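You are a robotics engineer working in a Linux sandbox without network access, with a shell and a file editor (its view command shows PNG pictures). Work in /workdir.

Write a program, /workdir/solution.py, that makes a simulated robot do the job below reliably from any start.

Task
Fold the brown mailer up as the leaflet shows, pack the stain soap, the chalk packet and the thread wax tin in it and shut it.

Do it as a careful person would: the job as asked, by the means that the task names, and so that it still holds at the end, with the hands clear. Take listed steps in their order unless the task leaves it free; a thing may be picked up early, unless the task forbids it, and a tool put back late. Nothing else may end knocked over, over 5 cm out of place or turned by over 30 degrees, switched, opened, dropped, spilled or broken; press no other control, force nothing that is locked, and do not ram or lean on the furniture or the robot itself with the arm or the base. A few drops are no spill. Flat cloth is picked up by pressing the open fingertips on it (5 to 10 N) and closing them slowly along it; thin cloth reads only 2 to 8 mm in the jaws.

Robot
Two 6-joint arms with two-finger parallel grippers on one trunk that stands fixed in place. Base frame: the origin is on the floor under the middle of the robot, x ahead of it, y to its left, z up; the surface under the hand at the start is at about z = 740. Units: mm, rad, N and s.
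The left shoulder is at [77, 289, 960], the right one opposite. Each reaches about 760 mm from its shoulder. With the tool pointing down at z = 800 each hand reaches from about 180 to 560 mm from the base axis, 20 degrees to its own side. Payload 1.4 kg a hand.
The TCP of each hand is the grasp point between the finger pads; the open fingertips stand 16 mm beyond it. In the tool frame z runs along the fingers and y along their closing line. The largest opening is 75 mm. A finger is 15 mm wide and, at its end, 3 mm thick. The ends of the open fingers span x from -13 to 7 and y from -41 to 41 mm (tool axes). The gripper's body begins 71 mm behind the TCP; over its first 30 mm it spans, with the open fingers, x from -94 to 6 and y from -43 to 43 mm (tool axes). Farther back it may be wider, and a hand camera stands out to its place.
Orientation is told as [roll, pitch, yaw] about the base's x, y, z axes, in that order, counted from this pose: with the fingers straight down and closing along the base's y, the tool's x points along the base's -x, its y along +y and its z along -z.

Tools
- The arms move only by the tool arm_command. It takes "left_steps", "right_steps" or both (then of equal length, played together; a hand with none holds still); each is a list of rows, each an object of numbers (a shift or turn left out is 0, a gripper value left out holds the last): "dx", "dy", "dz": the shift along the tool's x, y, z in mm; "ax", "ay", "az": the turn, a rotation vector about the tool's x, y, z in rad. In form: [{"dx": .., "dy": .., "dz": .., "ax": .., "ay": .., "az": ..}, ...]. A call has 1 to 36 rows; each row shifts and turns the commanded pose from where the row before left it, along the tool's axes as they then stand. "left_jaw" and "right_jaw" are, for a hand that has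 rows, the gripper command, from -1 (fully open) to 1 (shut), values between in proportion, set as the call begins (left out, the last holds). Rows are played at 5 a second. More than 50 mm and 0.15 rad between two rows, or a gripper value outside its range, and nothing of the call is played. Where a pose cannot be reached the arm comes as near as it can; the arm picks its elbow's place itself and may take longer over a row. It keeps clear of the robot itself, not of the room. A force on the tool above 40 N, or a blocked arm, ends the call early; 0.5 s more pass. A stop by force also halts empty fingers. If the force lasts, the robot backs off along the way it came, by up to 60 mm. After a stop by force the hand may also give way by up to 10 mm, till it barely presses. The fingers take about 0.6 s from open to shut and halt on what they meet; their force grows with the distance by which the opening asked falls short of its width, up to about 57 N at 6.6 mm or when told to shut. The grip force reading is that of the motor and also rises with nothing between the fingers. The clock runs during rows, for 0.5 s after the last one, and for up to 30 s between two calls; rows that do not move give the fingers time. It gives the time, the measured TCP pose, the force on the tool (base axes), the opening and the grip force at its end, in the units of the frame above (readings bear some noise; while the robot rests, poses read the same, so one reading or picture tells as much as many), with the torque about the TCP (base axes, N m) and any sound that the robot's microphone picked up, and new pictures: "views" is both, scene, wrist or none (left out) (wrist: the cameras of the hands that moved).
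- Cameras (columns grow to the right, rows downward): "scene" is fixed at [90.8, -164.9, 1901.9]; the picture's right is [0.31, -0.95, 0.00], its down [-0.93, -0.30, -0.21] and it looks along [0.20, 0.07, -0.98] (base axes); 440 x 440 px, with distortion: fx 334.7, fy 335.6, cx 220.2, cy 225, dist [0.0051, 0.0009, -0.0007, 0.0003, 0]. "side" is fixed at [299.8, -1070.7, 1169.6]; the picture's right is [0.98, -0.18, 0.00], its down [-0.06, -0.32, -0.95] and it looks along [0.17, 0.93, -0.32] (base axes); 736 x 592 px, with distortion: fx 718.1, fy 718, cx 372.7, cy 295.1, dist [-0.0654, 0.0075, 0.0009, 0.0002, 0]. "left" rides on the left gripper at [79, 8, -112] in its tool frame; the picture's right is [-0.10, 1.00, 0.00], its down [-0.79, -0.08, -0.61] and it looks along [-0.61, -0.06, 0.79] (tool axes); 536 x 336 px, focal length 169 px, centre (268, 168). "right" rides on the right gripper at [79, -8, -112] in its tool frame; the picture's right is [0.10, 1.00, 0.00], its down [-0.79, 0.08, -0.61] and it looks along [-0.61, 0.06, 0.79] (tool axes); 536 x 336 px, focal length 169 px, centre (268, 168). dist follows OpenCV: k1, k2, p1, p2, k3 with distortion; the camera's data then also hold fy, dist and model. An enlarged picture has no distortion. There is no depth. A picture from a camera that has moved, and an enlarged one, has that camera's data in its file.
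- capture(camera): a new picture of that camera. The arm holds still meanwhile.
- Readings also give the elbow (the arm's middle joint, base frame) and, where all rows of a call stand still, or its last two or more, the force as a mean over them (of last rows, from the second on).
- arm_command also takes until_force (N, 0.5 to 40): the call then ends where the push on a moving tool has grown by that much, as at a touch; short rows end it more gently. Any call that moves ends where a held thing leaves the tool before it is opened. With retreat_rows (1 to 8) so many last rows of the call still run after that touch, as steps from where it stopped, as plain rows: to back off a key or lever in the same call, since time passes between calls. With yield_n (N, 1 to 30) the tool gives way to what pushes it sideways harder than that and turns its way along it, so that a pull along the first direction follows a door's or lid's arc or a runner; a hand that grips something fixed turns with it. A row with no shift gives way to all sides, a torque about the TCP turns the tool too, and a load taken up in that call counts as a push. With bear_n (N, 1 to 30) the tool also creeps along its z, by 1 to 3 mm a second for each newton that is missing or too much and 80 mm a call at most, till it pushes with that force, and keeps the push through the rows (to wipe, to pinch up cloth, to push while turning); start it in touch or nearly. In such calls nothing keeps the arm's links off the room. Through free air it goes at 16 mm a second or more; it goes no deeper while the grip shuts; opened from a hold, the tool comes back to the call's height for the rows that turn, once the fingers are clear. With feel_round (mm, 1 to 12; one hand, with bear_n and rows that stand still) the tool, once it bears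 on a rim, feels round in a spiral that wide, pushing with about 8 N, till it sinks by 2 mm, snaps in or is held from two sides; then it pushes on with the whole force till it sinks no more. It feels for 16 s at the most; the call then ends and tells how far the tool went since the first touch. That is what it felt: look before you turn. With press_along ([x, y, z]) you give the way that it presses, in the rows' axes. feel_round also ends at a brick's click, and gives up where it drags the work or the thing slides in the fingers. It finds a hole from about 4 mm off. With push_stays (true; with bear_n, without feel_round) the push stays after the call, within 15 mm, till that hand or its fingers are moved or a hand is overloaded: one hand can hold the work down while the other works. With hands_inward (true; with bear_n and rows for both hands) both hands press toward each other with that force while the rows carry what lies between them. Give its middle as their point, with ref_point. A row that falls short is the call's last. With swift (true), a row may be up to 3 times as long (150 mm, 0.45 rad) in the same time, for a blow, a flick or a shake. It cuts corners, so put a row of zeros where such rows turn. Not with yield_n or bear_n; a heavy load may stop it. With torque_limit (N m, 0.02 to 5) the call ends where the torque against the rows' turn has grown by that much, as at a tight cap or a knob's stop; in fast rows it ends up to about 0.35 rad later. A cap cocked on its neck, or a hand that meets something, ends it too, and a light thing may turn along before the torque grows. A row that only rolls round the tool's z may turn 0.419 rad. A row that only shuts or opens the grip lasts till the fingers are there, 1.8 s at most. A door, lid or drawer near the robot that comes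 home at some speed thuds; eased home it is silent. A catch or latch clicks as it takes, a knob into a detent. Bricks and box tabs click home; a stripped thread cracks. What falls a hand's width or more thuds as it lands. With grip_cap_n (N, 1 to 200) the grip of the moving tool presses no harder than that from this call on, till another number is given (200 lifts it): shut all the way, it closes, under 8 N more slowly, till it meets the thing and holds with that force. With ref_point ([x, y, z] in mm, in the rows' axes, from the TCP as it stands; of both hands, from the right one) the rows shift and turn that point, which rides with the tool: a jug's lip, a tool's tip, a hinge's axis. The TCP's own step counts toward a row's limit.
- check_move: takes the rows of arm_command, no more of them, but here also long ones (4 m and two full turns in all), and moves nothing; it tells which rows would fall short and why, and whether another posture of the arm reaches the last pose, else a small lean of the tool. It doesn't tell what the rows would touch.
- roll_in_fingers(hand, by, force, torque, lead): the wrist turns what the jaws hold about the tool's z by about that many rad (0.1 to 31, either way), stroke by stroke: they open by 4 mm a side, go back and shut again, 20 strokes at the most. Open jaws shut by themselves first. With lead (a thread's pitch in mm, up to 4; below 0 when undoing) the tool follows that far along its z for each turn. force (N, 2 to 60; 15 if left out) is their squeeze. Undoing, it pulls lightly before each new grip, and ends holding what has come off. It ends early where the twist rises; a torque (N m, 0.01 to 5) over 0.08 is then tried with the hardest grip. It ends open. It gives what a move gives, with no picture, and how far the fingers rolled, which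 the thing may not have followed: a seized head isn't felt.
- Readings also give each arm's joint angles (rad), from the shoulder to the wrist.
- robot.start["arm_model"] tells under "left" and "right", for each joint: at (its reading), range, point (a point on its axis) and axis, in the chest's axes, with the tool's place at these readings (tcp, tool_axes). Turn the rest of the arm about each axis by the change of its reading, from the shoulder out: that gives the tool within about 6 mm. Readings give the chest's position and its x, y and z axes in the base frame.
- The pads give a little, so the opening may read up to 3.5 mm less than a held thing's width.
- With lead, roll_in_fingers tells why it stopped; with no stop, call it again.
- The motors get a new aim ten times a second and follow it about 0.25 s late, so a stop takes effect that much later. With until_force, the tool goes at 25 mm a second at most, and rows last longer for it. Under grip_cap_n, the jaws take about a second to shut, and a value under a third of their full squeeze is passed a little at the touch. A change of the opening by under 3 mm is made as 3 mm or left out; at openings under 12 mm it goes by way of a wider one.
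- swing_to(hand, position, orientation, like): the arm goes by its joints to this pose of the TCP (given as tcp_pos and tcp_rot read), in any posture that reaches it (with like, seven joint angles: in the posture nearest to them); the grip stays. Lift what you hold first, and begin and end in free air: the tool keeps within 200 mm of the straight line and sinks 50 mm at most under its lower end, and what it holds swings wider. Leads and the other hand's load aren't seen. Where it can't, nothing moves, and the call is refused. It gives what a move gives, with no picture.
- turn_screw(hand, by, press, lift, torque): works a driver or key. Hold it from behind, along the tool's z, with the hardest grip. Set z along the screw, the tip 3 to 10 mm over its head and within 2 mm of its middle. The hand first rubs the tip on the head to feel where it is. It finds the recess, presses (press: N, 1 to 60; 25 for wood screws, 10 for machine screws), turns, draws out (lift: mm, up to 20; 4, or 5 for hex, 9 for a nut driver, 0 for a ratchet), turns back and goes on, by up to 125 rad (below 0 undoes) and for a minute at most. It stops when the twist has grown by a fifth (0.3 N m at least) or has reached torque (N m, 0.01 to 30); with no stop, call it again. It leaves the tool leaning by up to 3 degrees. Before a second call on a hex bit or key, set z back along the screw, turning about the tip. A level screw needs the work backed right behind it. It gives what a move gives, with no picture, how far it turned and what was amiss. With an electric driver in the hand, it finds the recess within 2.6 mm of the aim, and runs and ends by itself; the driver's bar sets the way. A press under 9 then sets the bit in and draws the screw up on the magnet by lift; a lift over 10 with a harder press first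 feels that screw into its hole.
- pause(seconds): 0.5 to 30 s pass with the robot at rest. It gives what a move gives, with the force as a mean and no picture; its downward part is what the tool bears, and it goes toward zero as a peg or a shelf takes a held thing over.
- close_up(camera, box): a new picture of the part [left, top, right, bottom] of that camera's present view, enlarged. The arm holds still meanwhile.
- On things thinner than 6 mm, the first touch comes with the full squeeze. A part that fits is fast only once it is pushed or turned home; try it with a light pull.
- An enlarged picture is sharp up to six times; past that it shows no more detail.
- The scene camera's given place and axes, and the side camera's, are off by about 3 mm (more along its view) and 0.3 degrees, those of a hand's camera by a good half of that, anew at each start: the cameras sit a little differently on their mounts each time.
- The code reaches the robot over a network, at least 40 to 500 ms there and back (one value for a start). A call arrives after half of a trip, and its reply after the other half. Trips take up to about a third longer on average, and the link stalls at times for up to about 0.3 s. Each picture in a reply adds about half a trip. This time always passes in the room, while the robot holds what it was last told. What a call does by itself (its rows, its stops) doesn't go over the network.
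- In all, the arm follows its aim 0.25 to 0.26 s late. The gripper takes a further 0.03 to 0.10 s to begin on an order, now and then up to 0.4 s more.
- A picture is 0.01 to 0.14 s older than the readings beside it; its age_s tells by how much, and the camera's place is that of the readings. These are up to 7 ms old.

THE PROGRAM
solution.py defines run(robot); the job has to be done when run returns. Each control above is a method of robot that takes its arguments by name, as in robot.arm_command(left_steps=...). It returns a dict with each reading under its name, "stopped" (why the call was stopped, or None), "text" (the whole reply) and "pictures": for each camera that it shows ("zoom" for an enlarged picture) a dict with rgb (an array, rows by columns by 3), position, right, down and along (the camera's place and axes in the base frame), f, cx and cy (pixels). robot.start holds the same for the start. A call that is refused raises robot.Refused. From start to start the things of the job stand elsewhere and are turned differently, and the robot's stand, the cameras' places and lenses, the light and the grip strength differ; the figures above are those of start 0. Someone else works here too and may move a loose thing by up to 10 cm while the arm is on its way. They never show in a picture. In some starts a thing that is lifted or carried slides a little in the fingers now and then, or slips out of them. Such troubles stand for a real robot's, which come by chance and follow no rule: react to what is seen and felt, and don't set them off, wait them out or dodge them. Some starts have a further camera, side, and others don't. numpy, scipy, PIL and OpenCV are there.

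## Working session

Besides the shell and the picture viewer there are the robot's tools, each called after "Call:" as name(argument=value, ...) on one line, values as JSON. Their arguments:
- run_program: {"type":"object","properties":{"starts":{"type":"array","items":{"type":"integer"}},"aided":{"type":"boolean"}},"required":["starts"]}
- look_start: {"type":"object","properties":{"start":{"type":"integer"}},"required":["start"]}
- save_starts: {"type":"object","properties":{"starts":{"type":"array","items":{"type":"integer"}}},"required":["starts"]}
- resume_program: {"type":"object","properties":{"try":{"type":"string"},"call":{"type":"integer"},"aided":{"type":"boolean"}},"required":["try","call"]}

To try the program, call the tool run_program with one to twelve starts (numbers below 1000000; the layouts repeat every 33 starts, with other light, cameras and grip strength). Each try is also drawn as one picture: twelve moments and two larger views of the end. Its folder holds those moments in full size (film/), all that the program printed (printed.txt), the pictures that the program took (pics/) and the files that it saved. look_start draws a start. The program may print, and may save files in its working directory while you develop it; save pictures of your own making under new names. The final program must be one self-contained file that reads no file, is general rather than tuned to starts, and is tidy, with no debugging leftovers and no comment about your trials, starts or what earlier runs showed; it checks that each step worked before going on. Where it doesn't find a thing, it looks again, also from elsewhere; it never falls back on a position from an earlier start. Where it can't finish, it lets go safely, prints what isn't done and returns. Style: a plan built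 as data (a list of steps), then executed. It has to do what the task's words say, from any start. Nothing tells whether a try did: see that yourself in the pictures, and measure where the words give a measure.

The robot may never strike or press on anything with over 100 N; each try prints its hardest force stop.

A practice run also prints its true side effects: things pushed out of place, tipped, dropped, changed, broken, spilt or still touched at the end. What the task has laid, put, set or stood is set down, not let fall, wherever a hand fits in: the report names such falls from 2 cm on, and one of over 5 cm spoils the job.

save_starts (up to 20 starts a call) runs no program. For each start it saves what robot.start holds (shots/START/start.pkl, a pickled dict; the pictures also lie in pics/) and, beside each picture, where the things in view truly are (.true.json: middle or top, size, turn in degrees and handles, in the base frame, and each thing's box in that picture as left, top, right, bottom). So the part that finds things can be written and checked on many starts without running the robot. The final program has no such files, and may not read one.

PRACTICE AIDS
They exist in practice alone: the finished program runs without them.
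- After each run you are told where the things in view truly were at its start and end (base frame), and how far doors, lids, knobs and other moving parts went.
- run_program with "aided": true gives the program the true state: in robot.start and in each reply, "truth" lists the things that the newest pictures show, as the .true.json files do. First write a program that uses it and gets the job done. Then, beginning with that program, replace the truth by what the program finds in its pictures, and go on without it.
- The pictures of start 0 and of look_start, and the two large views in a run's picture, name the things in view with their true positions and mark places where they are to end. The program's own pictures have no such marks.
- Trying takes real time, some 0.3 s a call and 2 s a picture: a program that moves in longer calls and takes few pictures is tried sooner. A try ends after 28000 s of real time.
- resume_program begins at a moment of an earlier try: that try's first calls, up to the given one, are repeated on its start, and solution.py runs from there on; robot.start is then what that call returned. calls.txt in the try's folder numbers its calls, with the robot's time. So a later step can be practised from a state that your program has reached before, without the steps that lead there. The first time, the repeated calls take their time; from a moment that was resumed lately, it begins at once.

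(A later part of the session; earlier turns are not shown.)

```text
truly, at the end (base frame, mm): brown mailer middle [373.0, -10.0, 741.0], turned -87.0 degrees; stain soap middle [376.0, 48.0, 752.0], turned 179.0 degrees; brown mailer inside top [377.0, -10.0, 743.0], turned -87.0 degrees; chalk packet middle [353.0, -13.0, 751.0], turned 93.0 degrees; thread wax tin middle [403.0, -62.0, 751.0], turned -126.0 degrees; brown mailer left wall top middle [367.0, 90.0, 810.0], turned to 90.5 degrees (shut 90.0, open 0.0); brown mailer right wall top middle [378.0, -110.0, 811.0], turned to 89.0 degrees (shut 90.0, open 0.0); brown mailer left front ear middle [333.0, 88.0, 775.0], turned to 89.9 degrees (shut 90.0, open 0.0); brown mailer left outer wall middle [367.0, 94.0, 776.0], turned to 89.6 degrees (shut 90.0, open 0.0); brown mailer left lid wing middle [369.0, 82.0, 782.0], turned to 90.2 degrees (shut 90.0, open 0.0); brown mailer right front ear middle [344.0, -112.0, 775.0], turned to 89.5 degrees (shut 90.0, open 0.0); brown mailer left inner wall middle [367.0, 86.0, 776.0], turned to 88.9 degrees (shut 90.0, open 0.0); brown mailer right outer wall middle [378.0, -113.0, 776.0], turned to 89.6 degrees (shut 90.0, open 0.0); brown mailer right lid wing middle [379.0, -101.0, 782.0], turned to 90.8 degrees (shut 90.0, open 0.0); brown mailer right inner wall middle [378.0, -106.0, 777.0], turned to 90.4 degrees (shut 90.0, open 0.0); brown mailer left back ear middle [400.0, 92.0, 774.0], turned to 90.0 degrees (shut 90.0, open 0.0)
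truly, parts that move: brown mailer left lid wing turns from 90 (shut) to 0 (open) degrees: 0 at the start, 0 to 168.3 on the way, 90.2 at the end; brown mailer left back ear turns from 90 (shut) to 0 (open) degrees: 0 at the start, -22.4 to 161.2 on the way, 90 at the end; brown mailer left inner wall turns from 90 (shut) to 0 (open) degrees: 0 at the start, -0.1 to 110 on the way, 88.9 at the end; brown mailer left wall top turns from 90 (shut) to 0 (open) degrees: 0 at the start, -0.1 to 98.2 on the way, 90.5 at the end; brown mailer left outer wall turns from 90 (shut) to 0 (open) degrees: 0 at the start, -0.1 to 90.4 on the way, 89.6 at the end; brown mailer tuck flap turns from 90 (shut) to 0 (open) degrees: -0 at the start, -0.6 to 120 on the way, 88.4 at the end; brown mailer right lid wing turns from 90 (shut) to 0 (open) degrees: 0 at the start, 0 to 170.4 on the way, 90.8 at the end; brown mailer lid turns from 90 (shut) to 0 (open) degrees: -0 at the start, -11.1 to 91.3 on the way, 91.3 at the end
Trouble at 'fold the right ears in': INJECTED.
Trouble at 'fold the left ears in': the left front ear stands at 70 degrees.
Trouble at 'pack the stain soap': INJECTED.
Trouble at 'fold the left wing': INJECTED.
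Trouble at 'fold the tuck and shut the lid': INJECTED.

start 80: the program ran to its end; ended at 1345 s after 752 calls; force stops 1, the hardest at 40 N; side effects: none; picture: runs/126_start80/film.png
truly, at the start (base frame, mm): brown mailer middle [464.0, -52.0, 741.0], turned 4.0 degrees; stain soap middle [251.0, 278.0, 749.0], turned -108.0 degrees; brown mailer inside top [464.0, -48.0, 743.0], turned 4.0 degrees; chalk packet middle [346.0, 364.0, 748.0], turned -63.0 degrees; thread wax tin middle [315.0, -324.0, 748.0], turned 17.0 degrees; brown mailer left outer wall middle [326.0, -60.0, 741.0], turned to 0.0 degrees (shut 90.0, open 0.0); brown mailer left wall top middle [288.0, -63.0, 741.0], turned to 0.0 degrees (shut 90.0, open 0.0); brown mailer left front ear middle [343.0, -154.0, 741.0], turned to -0.0 degrees (shut 90.0, open 0.0); brown mailer left inner wall middle [251.0, -65.0, 741.0], turned to 0.0 degrees (shut 90.0, open 0.0); brown mailer left back ear middle [331.0, 35.0, 741.0], turned to 0.0 degrees (shut 90.0, open 0.0); brown mailer left lid wing middle [334.0, 131.0, 741.0], turned to 0.0 degrees (shut 90.0, open 0.0); brown mailer tuck flap middle [446.0, 229.0, 741.0], turned to -0.0 degrees (shut 90.0, open 0.0); brown mailer front wall middle [470.0, -147.0, 741.0], turned to 0.0 degrees (shut 90.0, open 0.0); brown mailer lid middle [452.0, 138.0, 741.0], turned to -0.0 degrees (shut 90.0, open 0.0); brown mailer back wall middle [458.0, 44.0, 741.0], turned to -0.0 degrees (shut 90.0, open 0.0); brown mailer right lid wing middle [569.0, 146.0, 741.0], turned to 0.0 degrees (shut 90.0, open 0.0)
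truly, at the end (base frame, mm): brown mailer middle [382.0, -12.0, 741.0], turned -90.0 degrees; stain soap middle [380.0, 41.0, 752.0], turned -180.0 degrees; brown mailer inside top [386.0, -12.0, 743.0], turned -90.0 degrees; chalk packet middle [358.0, -8.0, 761.0], turned -90.0 degrees; thread wax tin middle [406.0, -68.0, 751.0], turned 80.0 degrees; brown mailer right wall top middle [381.0, -112.0, 811.0], turned to 89.7 degrees (shut 90.0, open 0.0); brown mailer left wall top middle [382.0, 88.0, 811.0], turned to 89.3 degrees (shut 90.0, open 0.0); brown mailer right front ear middle [347.0, -112.0, 775.0], turned to 89.5 degrees (shut 90.0, open 0.0); brown mailer left front ear middle [348.0, 88.0, 775.0], turned to 89.9 degrees (shut 90.0, open 0.0); brown mailer right outer wall middle [381.0, -115.0, 776.0], turned to 89.6 degrees (shut 90.0, open 0.0); brown mailer right lid wing middle [382.0, -104.0, 782.0], turned to 89.9 degrees (shut 90.0, open 0.0); brown mailer left outer wall middle [382.0, 92.0, 776.0], turned to 89.6 degrees (shut 90.0, open 0.0); brown mailer right inner wall middle [381.0, -108.0, 777.0], turned to 89.7 degrees (shut 90.0, open 0.0); brown mailer left lid wing middle [383.0, 80.0, 782.0], turned to 90.5 degrees (shut 90.0, open 0.0); brown mailer left inner wall middle [382.0, 84.0, 777.0], turned to 90.1 degrees (shut 90.0, open 0.0); brown mailer right back ear middle [414.0, -112.0, 774.0], turned to 89.6 degrees (shut 90.0, open 0.0)
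truly, parts that move: brown mailer left outer wall turns from 90 (shut) to 0 (open) degrees: 0 at the start, -0.1 to 90.4 on the way, 89.6 at the end; brown mailer left wall top turns from 90 (shut) to 0 (open) degrees: 0 at the start, 0 to 98.3 on the way, 89.3 at the end; brown mailer left front ear turns from 90 (shut) to 0 (open) degrees: -0 at the start, -12.8 to 158.4 on the way, 89.9 at the end; brown mailer left inner wall turns from 90 (shut) to 0 (open) degrees: 0 at the start, -0.1 to 111.7 on the way, 90.1 at the end; brown mailer left back ear turns from 90 (shut) to 0 (open) degrees: 0 at the start, -18.9 to 158.6 on the way, 90 at the end; brown mailer left lid wing turns from 90 (shut) to 0 (open) degrees: 0 at the start, 0 to 168.8 on the way, 90.5 at the end; brown mailer tuck flap turns from 90 (shut) to 0 (open) degrees: -0 at the start, -0 to 124.1 on the way, 88.4 at the end; brown mailer front wall turns from 90 (shut) to 0 (open) degrees: 0 at the start, -2.6 to 141.1 on the way, 89.4 at the end
Trouble at 'slide the blank within reach': an arm was stopped in row 8 (right hand): the force on the tool passed its limit at 40 N (the readings are from after the stop).
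Trouble at 'fold the front wall up': INJECTED.
Trouble at 'fold the back wall up': INJECTED.
Trouble at 'fold the right ears in': the right front ear stands at 74 degrees.
Trouble at 'pack the chalk packet': INJECTED.
Trouble at 'fold the tuck and shut the lid': INJECTED.

start 81: the program ran to its end; ended at 1297 s after 753 calls; force stops 0; side effects: none; picture: runs/126_start81/film.png
truly, at the start (base frame, mm): brown mailer middle [542.0, -129.0, 741.0], turned 70.0 degrees; stain soap middle [411.0, 228.0, 749.0], turned -74.0 degrees; brown mailer inside top [538.0, -128.0, 743.0], turned 70.0 degrees; chalk packet middle [438.0, 368.0, 748.0], turned 98.0 degrees; thread wax tin middle [419.0, -490.0, 748.0], turned 159.0 degrees; brown mailer left back ear middle [409.0, -217.0, 741.0], turned to 0.0 degrees (shut 90.0, open 0.0); brown mailer left lid wing middle [322.0, -175.0, 741.0], turned to 0.0 degrees (shut 90.0, open 0.0); brown mailer right lid wing middle [403.0, 47.0, 741.0], turned to 0.0 degrees (shut 90.0, open 0.0); brown mailer tuck flap middle [277.0, -33.0, 741.0], turned to -0.0 degrees (shut 90.0, open 0.0); brown mailer left wall top middle [481.0, -295.0, 741.0], turned to 0.0 degrees (shut 90.0, open 0.0); brown mailer left outer wall middle [494.0, -259.0, 741.0], turned to 0.0 degrees (shut 90.0, open 0.0); brown mailer left inner wall middle [469.0, -330.0, 741.0], turned to 0.0 degrees (shut 90.0, open 0.0); brown mailer lid middle [363.0, -64.0, 741.0], turned to -0.0 degrees (shut 90.0, open 0.0); brown mailer back wall middle [451.0, -96.0, 741.0], turned to -0.0 degrees (shut 90.0, open 0.0); brown mailer right back ear middle [496.0, 23.0, 741.0], turned to 0.0 degrees (shut 90.0, open 0.0); brown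 mailer left front ear middle [587.0, -282.0, 741.0], turned to -0.0 degrees (shut 90.0, open 0.0)
truly, at the end (base frame, mm): brown mailer middle [370.0, 9.0, 741.0], turned -88.0 degrees; stain soap middle [367.0, 69.0, 752.0], turned -1.0 degrees; brown mailer inside top [374.0, 9.0, 743.0], turned -88.0 degrees; chalk packet middle [349.0, 8.0, 751.0], turned 91.0 degrees; thread wax tin middle [392.0, -46.0, 751.0], turned -170.0 degrees; brown mailer left wall top middle [367.0, 109.0, 811.0], turned to 90.3 degrees (shut 90.0, open 0.0); brown mailer right wall top middle [373.0, -91.0, 811.0], turned to 89.1 degrees (shut 90.0, open 0.0); brown mailer left front ear middle [333.0, 108.0, 775.0], turned to 89.7 degrees (shut 90.0, open 0.0); brown mailer left outer wall middle [367.0, 112.0, 776.0], turned to 89.6 degrees (shut 90.0, open 0.0); brown mailer right front ear middle [339.0, -92.0, 775.0], turned to 89.5 degrees (shut 90.0, open 0.0); brown mailer left lid wing middle [369.0, 101.0, 782.0], turned to 90.6 degrees (shut 90.0, open 0.0); brown mailer left inner wall middle [367.0, 105.0, 776.0], turned to 89.1 degrees (shut 90.0, open 0.0); brown mailer right outer wall middle [373.0, -95.0, 776.0], turned to 89.6 degrees (shut 90.0, open 0.0); brown mailer right lid wing middle [374.0, -83.0, 782.0], turned to 90.3 degrees (shut 90.0, open 0.0); brown mailer right inner wall middle [373.0, -87.0, 777.0], turned to 90.3 degrees (shut 90.0, open 0.0); brown mailer left back ear middle [401.0, 110.0, 774.0], turned to 90.0 degrees (shut 90.0, open 0.0)
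truly, parts that move: brown mailer left back ear turns from 90 (shut) to 0 (open) degrees: 0 at the start, -22.7 to 161.4 on the way, 90 at the end; brown mailer left lid wing turns from 90 (shut) to 0 (open) degrees: 0 at the start, 0 to 168.3 on the way, 90.6 at the end; brown mailer right lid wing turns from 90 (shut) to 0 (open) degrees: 0 at the start, 0 to 169.5 on the way, 90.3 at the end; brown mailer tuck flap turns from 90 (shut) to 0 (open) degrees: -0 at the start, -0 to 119.8 on the way, 88.1 at the end; brown mailer left wall top turns from 90 (shut) to 0 (open) degrees: 0 at the start, 0 to 98.5 on the way, 90.3 at the end; brown mailer left outer wall turns from 90 (shut) to 0 (open) degrees: 0 at the start, -0.1 to 90.4 on the way, 89.6 at the end; brown mailer left inner wall turns from 90 (shut) to 0 (open) degrees: 0 at the start, -0.1 to 108.7 on the way, 89.1 at the end; brown mailer lid turns from 90 (shut) to 0 (open) degrees: -0 at the start, -11.3 to 91.5 on the way, 91.5 at the end
Trouble at 'fold the front wall up': INJECTED.
Trouble at 'fold the right wing': INJECTED.
Trouble at 'fold the left wing': INJECTED.
Trouble at 'fold the tuck and shut the lid': INJECTED.

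start 82: the program ran to its end; ended at 1349 s after 796 calls; force stops 0; side effects: none; picture: runs/126_start82/film.png
truly, at the start (base frame, mm): brown mailer middle [400.0, 20.0, 741.0], turned -94.0 degrees; stain soap middle [265.0, 259.0, 749.0], turned 139.0 degrees; brown mailer inside top [404.0, 19.0, 743.0], turned -94.0 degrees; chalk packet middle [455.0, 340.0, 748.0], turned -10.0 degrees; thread wax tin middle [434.0, -374.0, 748.0], turned -42.0 degrees; brown mailer left front ear middle [315.0, 154.0, 741.0], turned to -0.0 degrees (shut 90.0, open 0.0); brown mailer left wall top middle [413.0, 195.0, 741.0], turned to 0.0 degrees (shut 90.0, open 0.0); brown mailer left outer wall middle [410.0, 157.0, 741.0], turned to 0.0 degrees (shut 90.0, open 0.0); brown mailer left inner wall middle [416.0, 232.0, 741.0], turned to 0.0 degrees (shut 90.0, open 0.0); brown mailer right front ear middle [296.0, -100.0, 741.0], turned to -0.0 degrees (shut 90.0, open 0.0); brown mailer right outer wall middle [389.0, -118.0, 741.0], turned to 0.0 degrees (shut 90.0, open 0.0); brown mailer right wall top middle [387.0, -156.0, 741.0], turned to 0.0 degrees (shut 90.0, open 0.0); brown mailer right inner wall middle [384.0, -193.0, 741.0], turned to 0.0 degrees (shut 90.0, open 0.0); brown mailer left back ear middle [504.0, 140.0, 741.0], turned to 0.0 degrees (shut 90.0, open 0.0); brown mailer front wall middle [304.0, 27.0, 741.0], turned to 0.0 degrees (shut 90.0, open 0.0); brown mailer right back ear middle [485.0, -115.0, 741.0], turned to 0.0 degrees (shut 90.0, open 0.0)
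truly, at the end (base frame, mm): brown mailer middle [383.0, -3.0, 741.0], turned -88.0 degrees; stain soap middle [387.0, 61.0, 752.0], turned 177.0 degrees; brown mailer inside top [387.0, -3.0, 743.0], turned -88.0 degrees; chalk packet middle [356.0, 10.0, 751.0], turned 9.0 degrees; thread wax tin middle [406.0, -67.0, 751.0], turned -28.0 degrees; brown mailer right wall top middle [387.0, -104.0, 811.0], turned to 87.8 degrees (shut 90.0, open 0.0); brown mailer left wall top middle [379.0, 97.0, 811.0], turned to 90.2 degrees (shut 90.0, open 0.0); brown mailer right front ear middle [353.0, -105.0, 775.0], turned to 89.5 degrees (shut 90.0, open 0.0); brown mailer left front ear middle [345.0, 95.0, 775.0], turned to 89.7 degrees (shut 90.0, open 0.0); brown mailer right outer wall middle [387.0, -107.0, 776.0], turned to 89.6 degrees (shut 90.0, open 0.0); brown mailer right lid wing middle [388.0, -95.0, 782.0], turned to 89.9 degrees (shut 90.0, open 0.0); brown mailer left outer wall middle [379.0, 100.0, 776.0], turned to 89.6 degrees (shut 90.0, open 0.0); brown mailer right inner wall middle [386.0, -100.0, 777.0], turned to 91.6 degrees (shut 90.0, open 0.0); brown mailer left lid wing middle [381.0, 89.0, 782.0], turned to 89.2 degrees (shut 90.0, open 0.0); brown mailer left inner wall middle [379.0, 93.0, 776.0], turned to 89.2 degrees (shut 90.0, open 0.0); brown mailer right back ear middle [420.0, -102.0, 774.0], turned to 89.6 degrees (shut 90.0, open 0.0)
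truly, parts that move: brown mailer left front ear turns from 90 (shut) to 0 (open) degrees: -0 at the start, -12.3 to 156.9 on the way, 89.7 at the end; brown mailer left wall top turns from 90 (shut) to 0 (open) degrees: 0 at the start, 0 to 99.2 on the way, 90.2 at the end; brown mailer left outer wall turns from 90 (shut) to 0 (open) degrees: 0 at the start, -0.1 to 90.4 on the way, 89.6 at the end; brown mailer left inner wall turns from 90 (shut) to 0 (open) degrees: 0 at the start, -0.1 to 109.8 on the way, 89.2 at the end; brown mailer right front ear turns from 90 (shut) to 0 (open) degrees: -0 at the start, -12.3 to 150.9 on the way, 89.5 at the end; brown mailer right outer wall turns from 90 (shut) to 0 (open) degrees: 0 at the start, -0.1 to 90.5 on the way, 89.6 at the end; brown mailer right wall top turns from 90 (shut) to 0 (open) degrees: 0 at the start, -0.5 to 92.3 on the way, 87.8 at the end; brown mailer right inner wall turns from 90 (shut) to 0 (open) degrees: 0 at the start, 0 to 116.2 on the way, 91.6 at the end
Trouble at 'pack the stain soap': INJECTED.
Trouble at 'pack the chalk packet': INJECTED.
Trouble at 'pack the thread wax tin': INJECTED.
Trouble at 'fold the tuck and shut the lid': INJECTED.
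Trouble at 'fold the tuck and shut the lid': the lid stands at 80 degrees.
Trouble at 'fold the tuck and shut the lid': the lid stands at 80 degrees.
Trouble at 'fold the tuck and shut the lid': the lid stands at 80 degrees.
Trouble at 'fold the tuck and shut the lid': the lid stands at 80 degrees.

start 83: the program ran to its end; ended at 1481 s after 829 calls; force stops 0; side effects: none; picture: runs/126_start83/film.png
truly, at the start (base frame, mm): brown mailer middle [551.0, 210.0, 741.0], turned 65.0 degrees; stain soap middle [641.0, 537.0, 749.0], turned -88.0 degrees; brown mailer inside top [547.0, 211.0, 743.0], turned 65.0 degrees; chalk packet middle [556.0, 517.0, 748.0], turned 42.0 degrees; thread wax tin middle [687.0, -256.0, 748.0], turned 53.0 degrees; brown mailer tuck flap middle [295.0, 327.0, 741.0], turned to -0.0 degrees (shut 90.0, open 0.0); brown mailer lid middle [378.0, 289.0, 741.0], turned to -0.0 degrees (shut 90.0, open 0.0); brown mailer right lid wing middle [427.0, 397.0, 741.0], turned to 0.0 degrees (shut 90.0, open 0.0); brown mailer left inner wall middle [462.0, 16.0, 741.0], turned to 0.0 degrees (shut 90.0, open 0.0); brown mailer left back ear middle [412.0, 133.0, 741.0], turned to 0.0 degrees (shut 90.0, open 0.0); brown mailer left lid wing middle [328.0, 182.0, 741.0], turned to 0.0 degrees (shut 90.0, open 0.0); brown mailer back wall middle [464.0, 250.0, 741.0], turned to -0.0 degrees (shut 90.0, open 0.0); brown mailer left wall top middle [478.0, 50.0, 741.0], turned to 0.0 degrees (shut 90.0, open 0.0); brown mailer right back ear middle [518.0, 365.0, 741.0], turned to 0.0 degrees (shut 90.0, open 0.0); brown mailer left outer wall middle [493.0, 84.0, 741.0], turned to 0.0 degrees (shut 90.0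, open 0.0); brown mailer right outer wall middle [609.0, 335.0, 741.0], turned to 0.0 degrees (shut 90.0, open 0.0)
truly, at the end (base frame, mm): brown mailer middle [391.0, -11.0, 741.0], turned -84.0 degrees; stain soap middle [384.0, 46.0, 752.0], turned -175.0 degrees; brown mailer inside top [395.0, -10.0, 743.0], turned -84.0 degrees; chalk packet middle [369.0, -14.0, 751.0], turned 5.0 degrees; thread wax tin middle [426.0, -61.0, 751.0], turned 56.0 degrees; brown mailer left wall top middle [381.0, 89.0, 811.0], turned to 89.9 degrees (shut 90.0, open 0.0); brown mailer right wall top middle [401.0, -110.0, 811.0], turned to 89.5 degrees (shut 90.0, open 0.0); brown mailer right front ear middle [366.0, -113.0, 775.0], turned to 89.5 degrees (shut 90.0, open 0.0); brown mailer left front ear middle [347.0, 86.0, 775.0], turned to 89.5 degrees (shut 90.0, open 0.0); brown mailer left outer wall middle [381.0, 93.0, 776.0], turned to 89.6 degrees (shut 90.0, open 0.0); brown mailer left lid wing middle [383.0, 80.0, 782.0], turned to 91.8 degrees (shut 90.0, open 0.0); brown mailer left inner wall middle [381.0, 85.0, 777.0], turned to 89.5 degrees (shut 90.0, open 0.0); brown mailer right outer wall middle [401.0, -114.0, 776.0], turned to 89.6 degrees (shut 90.0, open 0.0); brown mailer right lid wing middle [401.0, -102.0, 782.0], turned to 89.5 degrees (shut 90.0, open 0.0); brown mailer right inner wall middle [400.0, -106.0, 777.0], turned to 89.9 degrees (shut 90.0, open 0.0); brown mailer left back ear middle [414.0, 92.0, 774.0], turned to 89.6 degrees (shut 90.0, open 0.0)
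truly, parts that move: brown mailer tuck flap turns from 90 (shut) to 0 (open) degrees: -0 at the start, -0.3 to 116.8 on the way, 88.3 at the end; brown mailer lid turns from 90 (shut) to 0 (open) degrees: -0 at the start, -11.3 to 91.3 on the way, 91.3 at the end; brown mailer right lid wing turns from 90 (shut) to 0 (open) degrees: 0 at the start, 0 to 168.2 on the way, 89.5 at the end; brown mailer left inner wall turns from 90 (shut) to 0 (open) degrees: 0 at the start, -0.1 to 110.1 on the way, 89.5 at the end; brown mailer left back ear turns from 90 (shut) to 0 (open) degrees: 0 at the start, -27.8 to 160.9 on the way, 89.6 at the end; brown mailer left lid wing turns from 90 (shut) to 0 (open) degrees: 0 at the start, 0 to 167.2 on the way, 91.8 at the end; brown mailer back wall turns from 90 (shut) to 0 (open) degrees: -0 at the start, -0.1 to 148 on the way, 90.9 at the end; brown mailer left wall top turns from 90 (shut) to 0 (open) degrees: 0 at the start, 0 to 98.4 on the way, 89.9 at the end
Trouble at 'clear the table round the blank': the stain soap does not get to a free place.
Trouble at 'crease the front wall': INJECTED.
Trouble at 'fold the back wall up': INJECTED.
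Trouble at 'roll the right side wall in': INJECTED.
Trouble at 'fold the tuck and shut the lid': INJECTED.

start 84: the program ran to its end; ended at 1389 s after 790 calls; force stops 0; side effects: none; picture: runs/126_start84/film.png
truly, at the start (base frame, mm): brown mailer middle [351.0, -47.0, 741.0], turned -65.0 degrees; stain soap middle [490.0, 276.0, 749.0], turned 51.0 degrees; brown mailer inside top [354.0, -46.0, 743.0], turned -65.0 degrees; chalk packet middle [321.0, 420.0, 748.0], turned -106.0 degrees; thread wax tin middle [267.0, -390.0, 748.0], turned -175.0 degrees; brown mailer front wall middle [264.0, -87.0, 741.0], turned to 0.0 degrees (shut 90.0, open 0.0); brown mailer right front ear middle [318.0, -203.0, 741.0], turned to -0.0 degrees (shut 90.0, open 0.0); brown mailer left back ear middle [383.0, 108.0, 741.0], turned to 0.0 degrees (shut 90.0, open 0.0); brown mailer left inner wall middle [261.0, 146.0, 741.0], turned to 0.0 degrees (shut 90.0, open 0.0); brown mailer left wall top middle [277.0, 112.0, 741.0], turned to 0.0 degrees (shut 90.0, open 0.0); brown mailer right outer wall middle [409.0, -172.0, 741.0], turned to 0.0 degrees (shut 90.0, open 0.0); brown mailer left outer wall middle [293.0, 78.0, 741.0], turned to 0.0 degrees (shut 90.0, open 0.0); brown mailer left lid wing middle [474.0, 140.0, 741.0], turned to 0.0 degrees (shut 90.0, open 0.0); brown mailer right wall top middle [424.0, -207.0, 741.0], turned to 0.0 degrees (shut 90.0, open 0.0); brown mailer right inner wall middle [440.0, -241.0, 741.0], turned to 0.0 degrees (shut 90.0, open 0.0); brown mailer back wall middle [438.0, -7.0, 741.0], turned to -0.0 degrees (shut 90.0, open 0.0)
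truly, at the end (base frame, mm): brown mailer middle [381.0, -6.0, 741.0], turned -87.0 degrees; stain soap middle [381.0, 50.0, 752.0], turned 1.0 degrees; brown mailer inside top [385.0, -6.0, 743.0], turned -87.0 degrees; chalk packet middle [360.0, -8.0, 751.0], turned -177.0 degrees; thread wax tin middle [413.0, -57.0, 751.0], turned -91.0 degrees; brown mailer right wall top middle [386.0, -107.0, 811.0], turned to 87.8 degrees (shut 90.0, open 0.0); brown mailer left wall top middle [375.0, 94.0, 811.0], turned to 89.3 degrees (shut 90.0, open 0.0); brown mailer right front ear middle [352.0, -108.0, 775.0], turned to 89.5 degrees (shut 90.0, open 0.0); brown mailer left front ear middle [341.0, 92.0, 775.0], turned to 89.5 degrees (shut 90.0, open 0.0); brown mailer right outer wall middle [386.0, -110.0, 776.0], turned to 89.6 degrees (shut 90.0, open 0.0); brown mailer right lid wing middle [387.0, -98.0, 782.0], turned to 89.7 degrees (shut 90.0, open 0.0); brown mailer right inner wall middle [386.0, -103.0, 777.0], turned to 91.6 degrees (shut 90.0, open 0.0); brown mailer left outer wall middle [375.0, 97.0, 776.0], turned to 89.6 degrees (shut 90.0, open 0.0); brown mailer left lid wing middle [377.0, 86.0, 782.0], turned to 89.8 degrees (shut 90.0, open 0.0); brown mailer left inner wall middle [375.0, 90.0, 777.0], turned to 90.1 degrees (shut 90.0, open 0.0); brown mailer right back ear middle [419.0, -105.0, 774.0], turned to 89.6 degrees (shut 90.0, open 0.0)
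truly, parts that move: brown mailer front wall turns from 90 (shut) to 0 (open) degrees: 0 at the start, 0 to 141.8 on the way, 89.4 at the end; brown mailer right front ear turns from 90 (shut) to 0 (open) degrees: -0 at the start, -14.1 to 155 on the way, 89.5 at the end; brown mailer left back ear turns from 90 (shut) to 0 (open) degrees: 0 at the start, -22.8 to 159.7 on the way, 89.6 at the end; brown mailer left inner wall turns from 90 (shut) to 0 (open) degrees: 0 at the start, -0.1 to 110.9 on the way, 90.1 at the end; brown mailer left wall top turns from 90 (shut) to 0 (open) degrees: 0 at the start, -0.1 to 98.4 on the way, 89.3 at the end; brown mailer right outer wall turns from 90 (shut) to 0 (open) degrees: 0 at the start, -0.1 to 90.7 on the way, 89.6 at the end; brown mailer left outer wall turns from 90 (shut) to 0 (open) degrees: 0 at the start, -0.1 to 90.4 on the way, 89.6 at the end; brown mailer left lid wing turns from 90 (shut) to 0 (open) degrees: 0 at the start, -0.1 to 167.8 on the way, 89.8 at the end
Trouble at 'crease the back wall': INJECTED.
Trouble at 'crease the front wall': INJECTED.
Trouble at 'fold the right ears in': the right front ear stands at 72 degrees.
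Trouble at 'roll the left side wall in': INJECTED.
Trouble at 'pack the chalk packet': the chalk packet is not between the fingers.
Trouble at 'fold the tuck and shut the lid': INJECTED.

start 85: the program ran to its end; ended at 1482 s after 763 calls; force stops 1, the hardest at 40 N; side effects: none; picture: runs/126_start85/film.png
truly, at the start (base frame, mm): brown mailer middle [335.0, 25.0, 741.0], turned -99.0 degrees; stain soap middle [568.0, 381.0, 749.0], turned 24.0 degrees; brown mailer inside top [339.0, 24.0, 743.0], turned -99.0 degrees; chalk packet middle [430.0, 423.0, 748.0], turned 159.0 degrees; thread wax tin middle [271.0, -393.0, 748.0], turned 34.0 degrees; brown mailer right front ear middle [222.0, -87.0, 741.0], turned to -0.0 degrees (shut 90.0, open 0.0); brown mailer front wall middle [240.0, 39.0, 741.0], turned to 0.0 degrees (shut 90.0, open 0.0); brown mailer right outer wall middle [314.0, -111.0, 741.0], turned to 0.0 degrees (shut 90.0, open 0.0); brown mailer right wall top middle [308.0, -149.0, 741.0], turned to 0.0 degrees (shut 90.0, open 0.0); brown mailer left front ear middle [260.0, 165.0, 741.0], turned to -0.0 degrees (shut 90.0, open 0.0); brown mailer right inner wall middle [303.0, -186.0, 741.0], turned to 0.0 degrees (shut 90.0, open 0.0); brown mailer right back ear middle [409.0, -115.0, 741.0], turned to 0.0 degrees (shut 90.0, open 0.0); brown mailer back wall middle [430.0, 11.0, 741.0], turned to -0.0 degrees (shut 90.0, open 0.0); brown mailer left outer wall middle [355.0, 162.0, 741.0], turned to 0.0 degrees (shut 90.0, open 0.0); brown mailer left wall top middle [361.0, 199.0, 741.0], turned to 0.0 degrees (shut 90.0, open 0.0); brown mailer left inner wall middle [367.0, 236.0, 741.0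], turned to 0.0 degrees (shut 90.0, open 0.0)
truly, at the end (base frame, mm): brown mailer middle [362.0, -12.0, 741.0], turned -91.0 degrees; stain soap middle [364.0, 45.0, 752.0], turned -3.0 degrees; brown mailer inside top [366.0, -12.0, 743.0], turned -91.0 degrees; chalk packet middle [336.0, -25.0, 751.0], turned -167.0 degrees; thread wax tin middle [395.0, -69.0, 751.0], turned 112.0 degrees; brown mailer right wall top middle [361.0, -112.0, 811.0], turned to 88.3 degrees (shut 90.0, open 0.0); brown mailer left wall top middle [363.0, 88.0, 810.0], turned to 90.5 degrees (shut 90.0, open 0.0); brown mailer right lid wing middle [360.0, -104.0, 791.0], turned to 90.5 degrees (shut 90.0, open 0.0); brown mailer left lid wing middle [362.0, 80.0, 791.0], turned to 90.7 degrees (shut 90.0, open 0.0); brown mailer left front ear middle [329.0, 88.0, 775.0], turned to 89.5 degrees (shut 90.0, open 0.0); brown mailer right front ear middle [327.0, -112.0, 775.0], turned to 89.5 degrees (shut 90.0, open 0.0); brown mailer right outer wall middle [361.0, -116.0, 776.0], turned to 89.6 degrees (shut 90.0, open 0.0); brown mailer left outer wall middle [363.0, 91.0, 776.0], turned to 89.6 degrees (shut 90.0, open 0.0); brown mailer right inner wall middle [361.0, -109.0, 777.0], turned to 91.1 degrees (shut 90.0, open 0.0); brown mailer left inner wall middle [363.0, 84.0, 776.0], turned to 88.9 degrees (shut 90.0, open 0.0); brown mailer right back ear middle [395.0, -113.0, 775.0], turned to 89.6 degrees (shut 90.0, open 0.0)
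truly, parts that move: brown mailer right front ear turns from 90 (shut) to 0 (open) degrees: -0 at the start, -17.1 to 146.8 on the way, 89.5 at the end; brown mailer front wall turns from 90 (shut) to 0 (open) degrees: 0 at the start, 0 to 142.7 on the way, 89.7 at the end; brown mailer right outer wall turns from 90 (shut) to 0 (open) degrees: 0 at the start, -0.1 to 90.4 on the way, 89.6 at the end; brown mailer right wall top turns from 90 (shut) to 0 (open) degrees: 0 at the start, -0.5 to 98.2 on the way, 88.3 at the end; brown mailer left front ear turns from 90 (shut) to 0 (open) degrees: -0 at the start, -17.1 to 153.1 on the way, 89.5 at the end; brown mailer right inner wall turns from 90 (shut) to 0 (open) degrees: 0 at the start, 0 to 111.8 on the way, 91.1 at the end; brown mailer right back ear turns from 90 (shut) to 0 (open) degrees: 0 at the start, -26.3 to 161.2 on the way, 89.6 at the end; brown mailer back wall turns from 90 (shut) to 0 (open) degrees: -0 at the start, -0.1 to 147.1 on the way, 90.3 at the end
Trouble at 'crease the back wall': INJECTED.
Trouble at 'crease the back wall': an arm was stopped in row 8 (left hand): the force on the tool passed its limit at 40 N (the readings are from after the stop).
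Trouble at 'fold the left ears in': the left front ear stands at 72 degrees.
Trouble at 'pack the thread wax tin': INJECTED.
Trouble at 'fold the left wing': INJECTED.
Trouble at 'fold the tuck and shut the lid': INJECTED.

start 99: the program ran to its end; ended at 1411 s after 770 calls; force stops 0; side effects: none; picture: runs/126_start99/film.png
truly, at the start (base frame, mm): brown mailer middle [279.0, -58.0, 741.0], turned -91.0 degrees; stain soap middle [239.0, 310.0, 749.0], turned 39.0 degrees; brown mailer inside top [283.0, -59.0, 743.0], turned -91.0 degrees; chalk packet middle [567.0, 89.0, 748.0], turned -180.0 degrees; thread wax tin middle [414.0, -346.0, 748.0], turned 39.0 degrees; brown mailer left outer wall middle [283.0, 80.0, 741.0], turned to 0.0 degrees (shut 90.0, open 0.0); brown mailer left wall top middle [284.0, 117.0, 741.0], turned to 0.0 degrees (shut 90.0, open 0.0); brown mailer right outer wall middle [276.0, -196.0, 741.0], turned to 0.0 degrees (shut 90.0, open 0.0); brown mailer left inner wall middle [285.0, 155.0, 741.0], turned to 0.0 degrees (shut 90.0, open 0.0); brown mailer left front ear middle [188.0, 71.0, 741.0], turned to -0.0 degrees (shut 90.0, open 0.0); brown mailer right wall top middle [275.0, -234.0, 741.0], turned to 0.0 degrees (shut 90.0, open 0.0); brown mailer right back ear middle [371.0, -188.0, 741.0], turned to 0.0 degrees (shut 90.0, open 0.0); brown mailer left back ear middle [377.0, 67.0, 741.0], turned to 0.0 degrees (shut 90.0, open 0.0); brown mailer right inner wall middle [274.0, -271.0, 741.0], turned to 0.0 degrees (shut 90.0, open 0.0); brown mailer right front ear middle [181.0, -184.0, 741.0], turned to -0.0 degrees (shut 90.0, open 0.0); brown mailer back wall middle [375.0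, -61.0, 741.0], turned to -0.0 degrees (shut 90.0, open 0.0)
truly, at the end (base frame, mm): brown mailer middle [376.0, 7.0, 741.0], turned -88.0 degrees; stain soap middle [376.0, 64.0, 752.0], turned 0.0 degrees; brown mailer inside top [380.0, 7.0, 743.0], turned -88.0 degrees; chalk packet middle [355.0, 6.0, 751.0], turned 180.0 degrees; thread wax tin middle [407.0, -46.0, 751.0], turned 48.0 degrees; brown mailer left wall top middle [374.0, 108.0, 810.0], turned to 93.1 degrees (shut 90.0, open 0.0); brown mailer right wall top middle [379.0, -93.0, 810.0], turned to 90.6 degrees (shut 90.0, open 0.0); brown mailer left front ear middle [339.0, 106.0, 775.0], turned to 89.6 degrees (shut 90.0, open 0.0); brown mailer right front ear middle [345.0, -94.0, 775.0], turned to 89.5 degrees (shut 90.0, open 0.0); brown mailer left outer wall middle [374.0, 111.0, 776.0], turned to 89.6 degrees (shut 90.0, open 0.0); brown mailer left lid wing middle [375.0, 99.0, 782.0], turned to 90.2 degrees (shut 90.0, open 0.0); brown mailer left inner wall middle [374.0, 104.0, 776.0], turned to 86.3 degrees (shut 90.0, open 0.0); brown mailer right outer wall middle [379.0, -96.0, 776.0], turned to 89.6 degrees (shut 90.0, open 0.0); brown mailer right lid wing middle [380.0, -84.0, 782.0], turned to 90.8 degrees (shut 90.0, open 0.0); brown mailer right inner wall middle [379.0, -89.0, 776.0], turned to 88.8 degrees (shut 90.0, open 0.0); brown mailer left back ear middle [407.0, 108.0, 774.0], turned to 89.6 degrees (shut 90.0, open 0.0)
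truly, parts that move: brown mailer left outer wall turns from 90 (shut) to 0 (open) degrees: 0 at the start, -0.1 to 90.4 on the way, 89.6 at the end; brown mailer left wall top turns from 90 (shut) to 0 (open) degrees: 0 at the start, -0.1 to 98.2 on the way, 93.1 at the end; brown mailer right outer wall turns from 90 (shut) to 0 (open) degrees: 0 at the start, -0.1 to 90.5 on the way, 89.6 at the end; brown mailer left inner wall turns from 90 (shut) to 0 (open) degrees: 0 at the start, -0.3 to 110.6 on the way, 86.3 at the end; brown mailer left front ear turns from 90 (shut) to 0 (open) degrees: -0 at the start, -14 to 155.4 on the way, 89.6 at the end; brown mailer right wall top turns from 90 (shut) to 0 (open) degrees: 0 at the start, -0.5 to 92.4 on the way, 90.6 at the end; brown mailer right back ear turns from 90 (shut) to 0 (open) degrees: 0 at the start, -19.3 to 151.3 on the way, 89.6 at the end; brown mailer left back ear turns from 90 (shut) to 0 (open) degrees: 0 at the start, -19.3 to 156.3 on the way, 89.6 at the end
Trouble at 'crease the back wall': INJECTED.
Trouble at 'fold the front wall up': INJECTED.
Trouble at 'fold the left wing': INJECTED.
Trouble at 'fold the tuck and shut the lid': INJECTED.

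start 100: the program ran to its end; ended at 1726 s after 1050 calls; force stops 0; side effects: none; picture: runs/126_start100/film.png
truly, at the start (base frame, mm): brown mailer middle [360.0, -90.0, 741.0], turned 161.0 degrees; stain soap middle [240.0, 327.0, 749.0], turned -109.0 degrees; brown mailer inside top [359.0, -94.0, 743.0], turned 161.0 degrees; chalk packet middle [497.0, 311.0, 748.0], turned 46.0 degrees; thread wax tin middle [214.0, -458.0, 748.0], turned 87.0 degrees; brown mailer right front ear middle [270.0, 41.0, 741.0], turned to -0.0 degrees (shut 90.0, open 0.0); brown mailer back wall middle [329.0, -181.0, 741.0], turned to -0.0 degrees (shut 90.0, open 0.0); brown mailer right back ear middle [209.0, -138.0, 741.0], turned to 0.0 degrees (shut 90.0, open 0.0); brown mailer right outer wall middle [230.0, -45.0, 741.0], turned to 0.0 degrees (shut 90.0, open 0.0); brown mailer right wall top middle [194.0, -33.0, 741.0], turned to 0.0 degrees (shut 90.0, open 0.0); brown mailer lid middle [299.0, -270.0, 741.0], turned to -0.0 degrees (shut 90.0, open 0.0); brown mailer front wall middle [391.0, 1.0, 741.0], turned to 0.0 degrees (shut 90.0, open 0.0); brown mailer right lid wing middle [187.0, -233.0, 741.0], turned to 0.0 degrees (shut 90.0, open 0.0); brown mailer right inner wall middle [159.0, -21.0, 741.0], turned to 0.0 degrees (shut 90.0, open 0.0); brown mailer left back ear middle [450.0, -221.0, 741.0], turned to 0.0 degrees (shut 90.0, open 0.0); brown mailer left lid wing middle [410.0, -309.0, 741.0], turned to 0.0 degrees (shut 90.0, open 0.0)
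truly, at the end (base frame, mm): brown mailer middle [286.0, -47.0, 741.0], turned -88.0 degrees; stain soap middle [301.0, 16.0, 752.0], turned 177.0 degrees; brown mailer inside top [290.0, -47.0, 743.0], turned -88.0 degrees; chalk packet middle [265.0, -48.0, 751.0], turned 7.0 degrees; thread wax tin middle [315.0, -107.0, 751.0], turned -172.0 degrees; brown mailer right lid wing middle [320.0, -146.0, 868.0], turned to 71.6 degrees (shut 90.0, open 0.0); brown mailer tuck flap middle [303.0, -47.0, 936.0], turned to 70.8 degrees (shut 90.0, open 0.0); brown mailer right wall top middle [290.0, -147.0, 810.0], turned to 93.7 degrees (shut 90.0, open 0.0); brown mailer left lid wing middle [311.0, 46.0, 867.0], turned to 89.8 degrees (shut 90.0, open 0.0); brown mailer lid middle [341.0, -45.0, 870.0], turned to 7.2 degrees (shut 90.0, open 0.0); brown mailer right outer wall middle [290.0, -151.0, 776.0], turned to 89.6 degrees (shut 90.0, open 0.0); brown mailer right front ear middle [256.0, -149.0, 775.0], turned to 89.6 degrees (shut 90.0, open 0.0); brown mailer right inner wall middle [290.0, -144.0, 776.0], turned to 85.7 degrees (shut 90.0, open 0.0); brown mailer right back ear middle [324.0, -146.0, 775.0], turned to 89.6 degrees (shut 90.0, open 0.0); brown mailer left wall top middle [282.0, 53.0, 811.0], turned to 89.9 degrees (shut 90.0, open 0.0); brown mailer left outer wall middle [282.0, 56.0, 776.0], turned to 89.6 degrees (shut 90.0, open 0.0)
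truly, parts that move: brown mailer right front ear turns from 90 (shut) to 0 (open) degrees: -0 at the start, -13.2 to 148.1 on the way, 89.6 at the end; brown mailer back wall turns from 90 (shut) to 0 (open) degrees: -0 at the start, -0.1 to 146.4 on the way, 91.1 at the end; brown mailer right back ear turns from 90 (shut) to 0 (open) degrees: 0 at the start, -24.3 to 156 on the way, 89.6 at the end; brown mailer right outer wall turns from 90 (shut) to 0 (open) degrees: 0 at the start, -0.1 to 90.5 on the way, 89.6 at the end; brown mailer right wall top turns from 90 (shut) to 0 (open) degrees: 0 at the start, -0.4 to 95.6 on the way, 93.7 at the end; brown mailer lid turns from 90 (shut) to 0 (open) degrees: -0 at the start, -10.7 to 21.7 on the way, 7.2 at the end; brown mailer front wall turns from 90 (shut) to 0 (open) degrees: 0 at the start, -1.1 to 141.3 on the way, 89.8 at the end; brown mailer right lid wing turns from 90 (shut) to 0 (open) degrees: 0 at the start, 0 to 168.7 on the way, 71.6 at the end
Trouble at 'fold the back wall up': INJECTED.
Trouble at 'fold the left ears in': the left front ear stands at 74 degrees.
Trouble at 'pack the chalk packet': the chalk packet is not between the fingers.
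Trouble at 'fold the left wing': INJECTED.
Trouble at 'fold the tuck and shut the lid': INJECTED.
Trouble at 'fold the tuck and shut the lid': the right hand has come to the end of its reach.
Trouble at 'fold the tuck and shut the lid': the right hand has come to the end of its reach.
Trouble at 'fold the tuck and shut the lid': the lid stands at 6 degrees.
Trouble at 'fold the tuck and shut the lid': the front wall is not between the fingers.
Trouble at 'fold the tuck and shut the lid': the lid stands at 6 degrees.

start 106: the program ran to its end; ended at 1540 s after 813 calls; force stops 0; side effects: none; picture: runs/126_start106/film.png
truly, at the start (base frame, mm): brown mailer middle [486.0, 77.0, 741.0], turned -136.0 degrees; stain soap middle [474.0, 332.0, 749.0], turned 1.0 degrees; brown mailer inside top [489.0, 74.0, 743.0], turned -136.0 degrees; chalk packet middle [742.0, 310.0, 748.0], turned 130.0 degrees; thread wax tin middle [441.0, -304.0, 748.0], turned -101.0 degrees; brown mailer right inner wall middle [332.0, -71.0, 741.0], turned to 0.0 degrees (shut 90.0, open 0.0); brown mailer right wall top middle [359.0, -45.0, 741.0], turned to 0.0 degrees (shut 90.0, open 0.0); brown mailer right outer wall middle [387.0, -19.0, 741.0], turned to 0.0 degrees (shut 90.0, open 0.0); brown mailer right front ear middle [329.0, 57.0, 741.0], turned to -0.0 degrees (shut 90.0, open 0.0); brown mailer right back ear middle [460.0, -80.0, 741.0], turned to 0.0 degrees (shut 90.0, open 0.0); brown mailer front wall middle [420.0, 146.0, 741.0], turned to 0.0 degrees (shut 90.0, open 0.0); brown mailer right lid wing middle [533.0, -143.0, 741.0], turned to 0.0 degrees (shut 90.0, open 0.0); brown mailer left front ear middle [513.0, 233.0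, 741.0], turned to -0.0 degrees (shut 90.0, open 0.0); brown mailer back wall middle [553.0, 7.0, 741.0], turned to -0.0 degrees (shut 90.0, open 0.0); brown mailer lid middle [618.0, -61.0, 741.0], turned to -0.0 degrees (shut 90.0, open 0.0); brown mailer left outer wall middle [586.0, 172.0, 741.0], turned to 0.0 degrees (shut 90.0, open 0.0)
truly, at the end (base frame, mm): brown mailer middle [386.0, -8.0, 741.0], turned -91.0 degrees; stain soap middle [387.0, 48.0, 752.0], turned -2.0 degrees; brown mailer inside top [390.0, -8.0, 743.0], turned -91.0 degrees; chalk packet middle [368.0, -9.0, 751.0], turned 179.0 degrees; thread wax tin middle [415.0, -62.0, 751.0], turned -102.0 degrees; brown mailer right wall top middle [385.0, -108.0, 811.0], turned to 89.3 degrees (shut 90.0, open 0.0); brown mailer left wall top middle [388.0, 93.0, 811.0], turned to 90.0 degrees (shut 90.0, open 0.0); brown mailer right front ear middle [350.0, -107.0, 775.0], turned to 89.5 degrees (shut 90.0, open 0.0); brown mailer right outer wall middle [384.0, -111.0, 776.0], turned to 89.6 degrees (shut 90.0, open 0.0); brown mailer left front ear middle [354.0, 93.0, 775.0], turned to 89.6 degrees (shut 90.0, open 0.0); brown mailer right lid wing middle [386.0, -98.0, 782.0], turned to 92.7 degrees (shut 90.0, open 0.0); brown mailer right inner wall middle [385.0, -104.0, 777.0], turned to 90.1 degrees (shut 90.0, open 0.0); brown mailer left outer wall middle [388.0, 96.0, 776.0], turned to 89.6 degrees (shut 90.0, open 0.0); brown mailer left lid wing middle [389.0, 84.0, 782.0], turned to 90.0 degrees (shut 90.0, open 0.0); brown mailer left inner wall middle [388.0, 89.0, 777.0], turned to 89.4 degrees (shut 90.0, open 0.0); brown mailer right back ear middle [418.0, -108.0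, 774.0], turned to 89.6 degrees (shut 90.0, open 0.0)
truly, parts that move: brown mailer right inner wall turns from 90 (shut) to 0 (open) degrees: 0 at the start, 0 to 112.2 on the way, 90.1 at the end; brown mailer right wall top turns from 90 (shut) to 0 (open) degrees: 0 at the start, -0.5 to 97.7 on the way, 89.3 at the end; brown mailer right outer wall turns from 90 (shut) to 0 (open) degrees: 0 at the start, -0.1 to 90.5 on the way, 89.6 at the end; brown mailer right front ear turns from 90 (shut) to 0 (open) degrees: -0 at the start, -11.8 to 152.3 on the way, 89.5 at the end; brown mailer right back ear turns from 90 (shut) to 0 (open) degrees: 0 at the start, -21.6 to 156.1 on the way, 89.6 at the end; brown mailer front wall turns from 90 (shut) to 0 (open) degrees: 0 at the start, -2.3 to 140.7 on the way, 89.4 at the end; brown mailer right lid wing turns from 90 (shut) to 0 (open) degrees: 0 at the start, 0 to 167.7 on the way, 92.7 at the end; brown mailer left front ear turns from 90 (shut) to 0 (open) degrees: -0 at the start, -11.8 to 152.9 on the way, 89.6 at the end
Trouble at 'crease the front wall': INJECTED.
Trouble at 'roll the left side wall in': INJECTED.
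Trouble at 'fold the right wing': INJECTED.
Trouble at 'fold the tuck and shut the lid': INJECTED.
```

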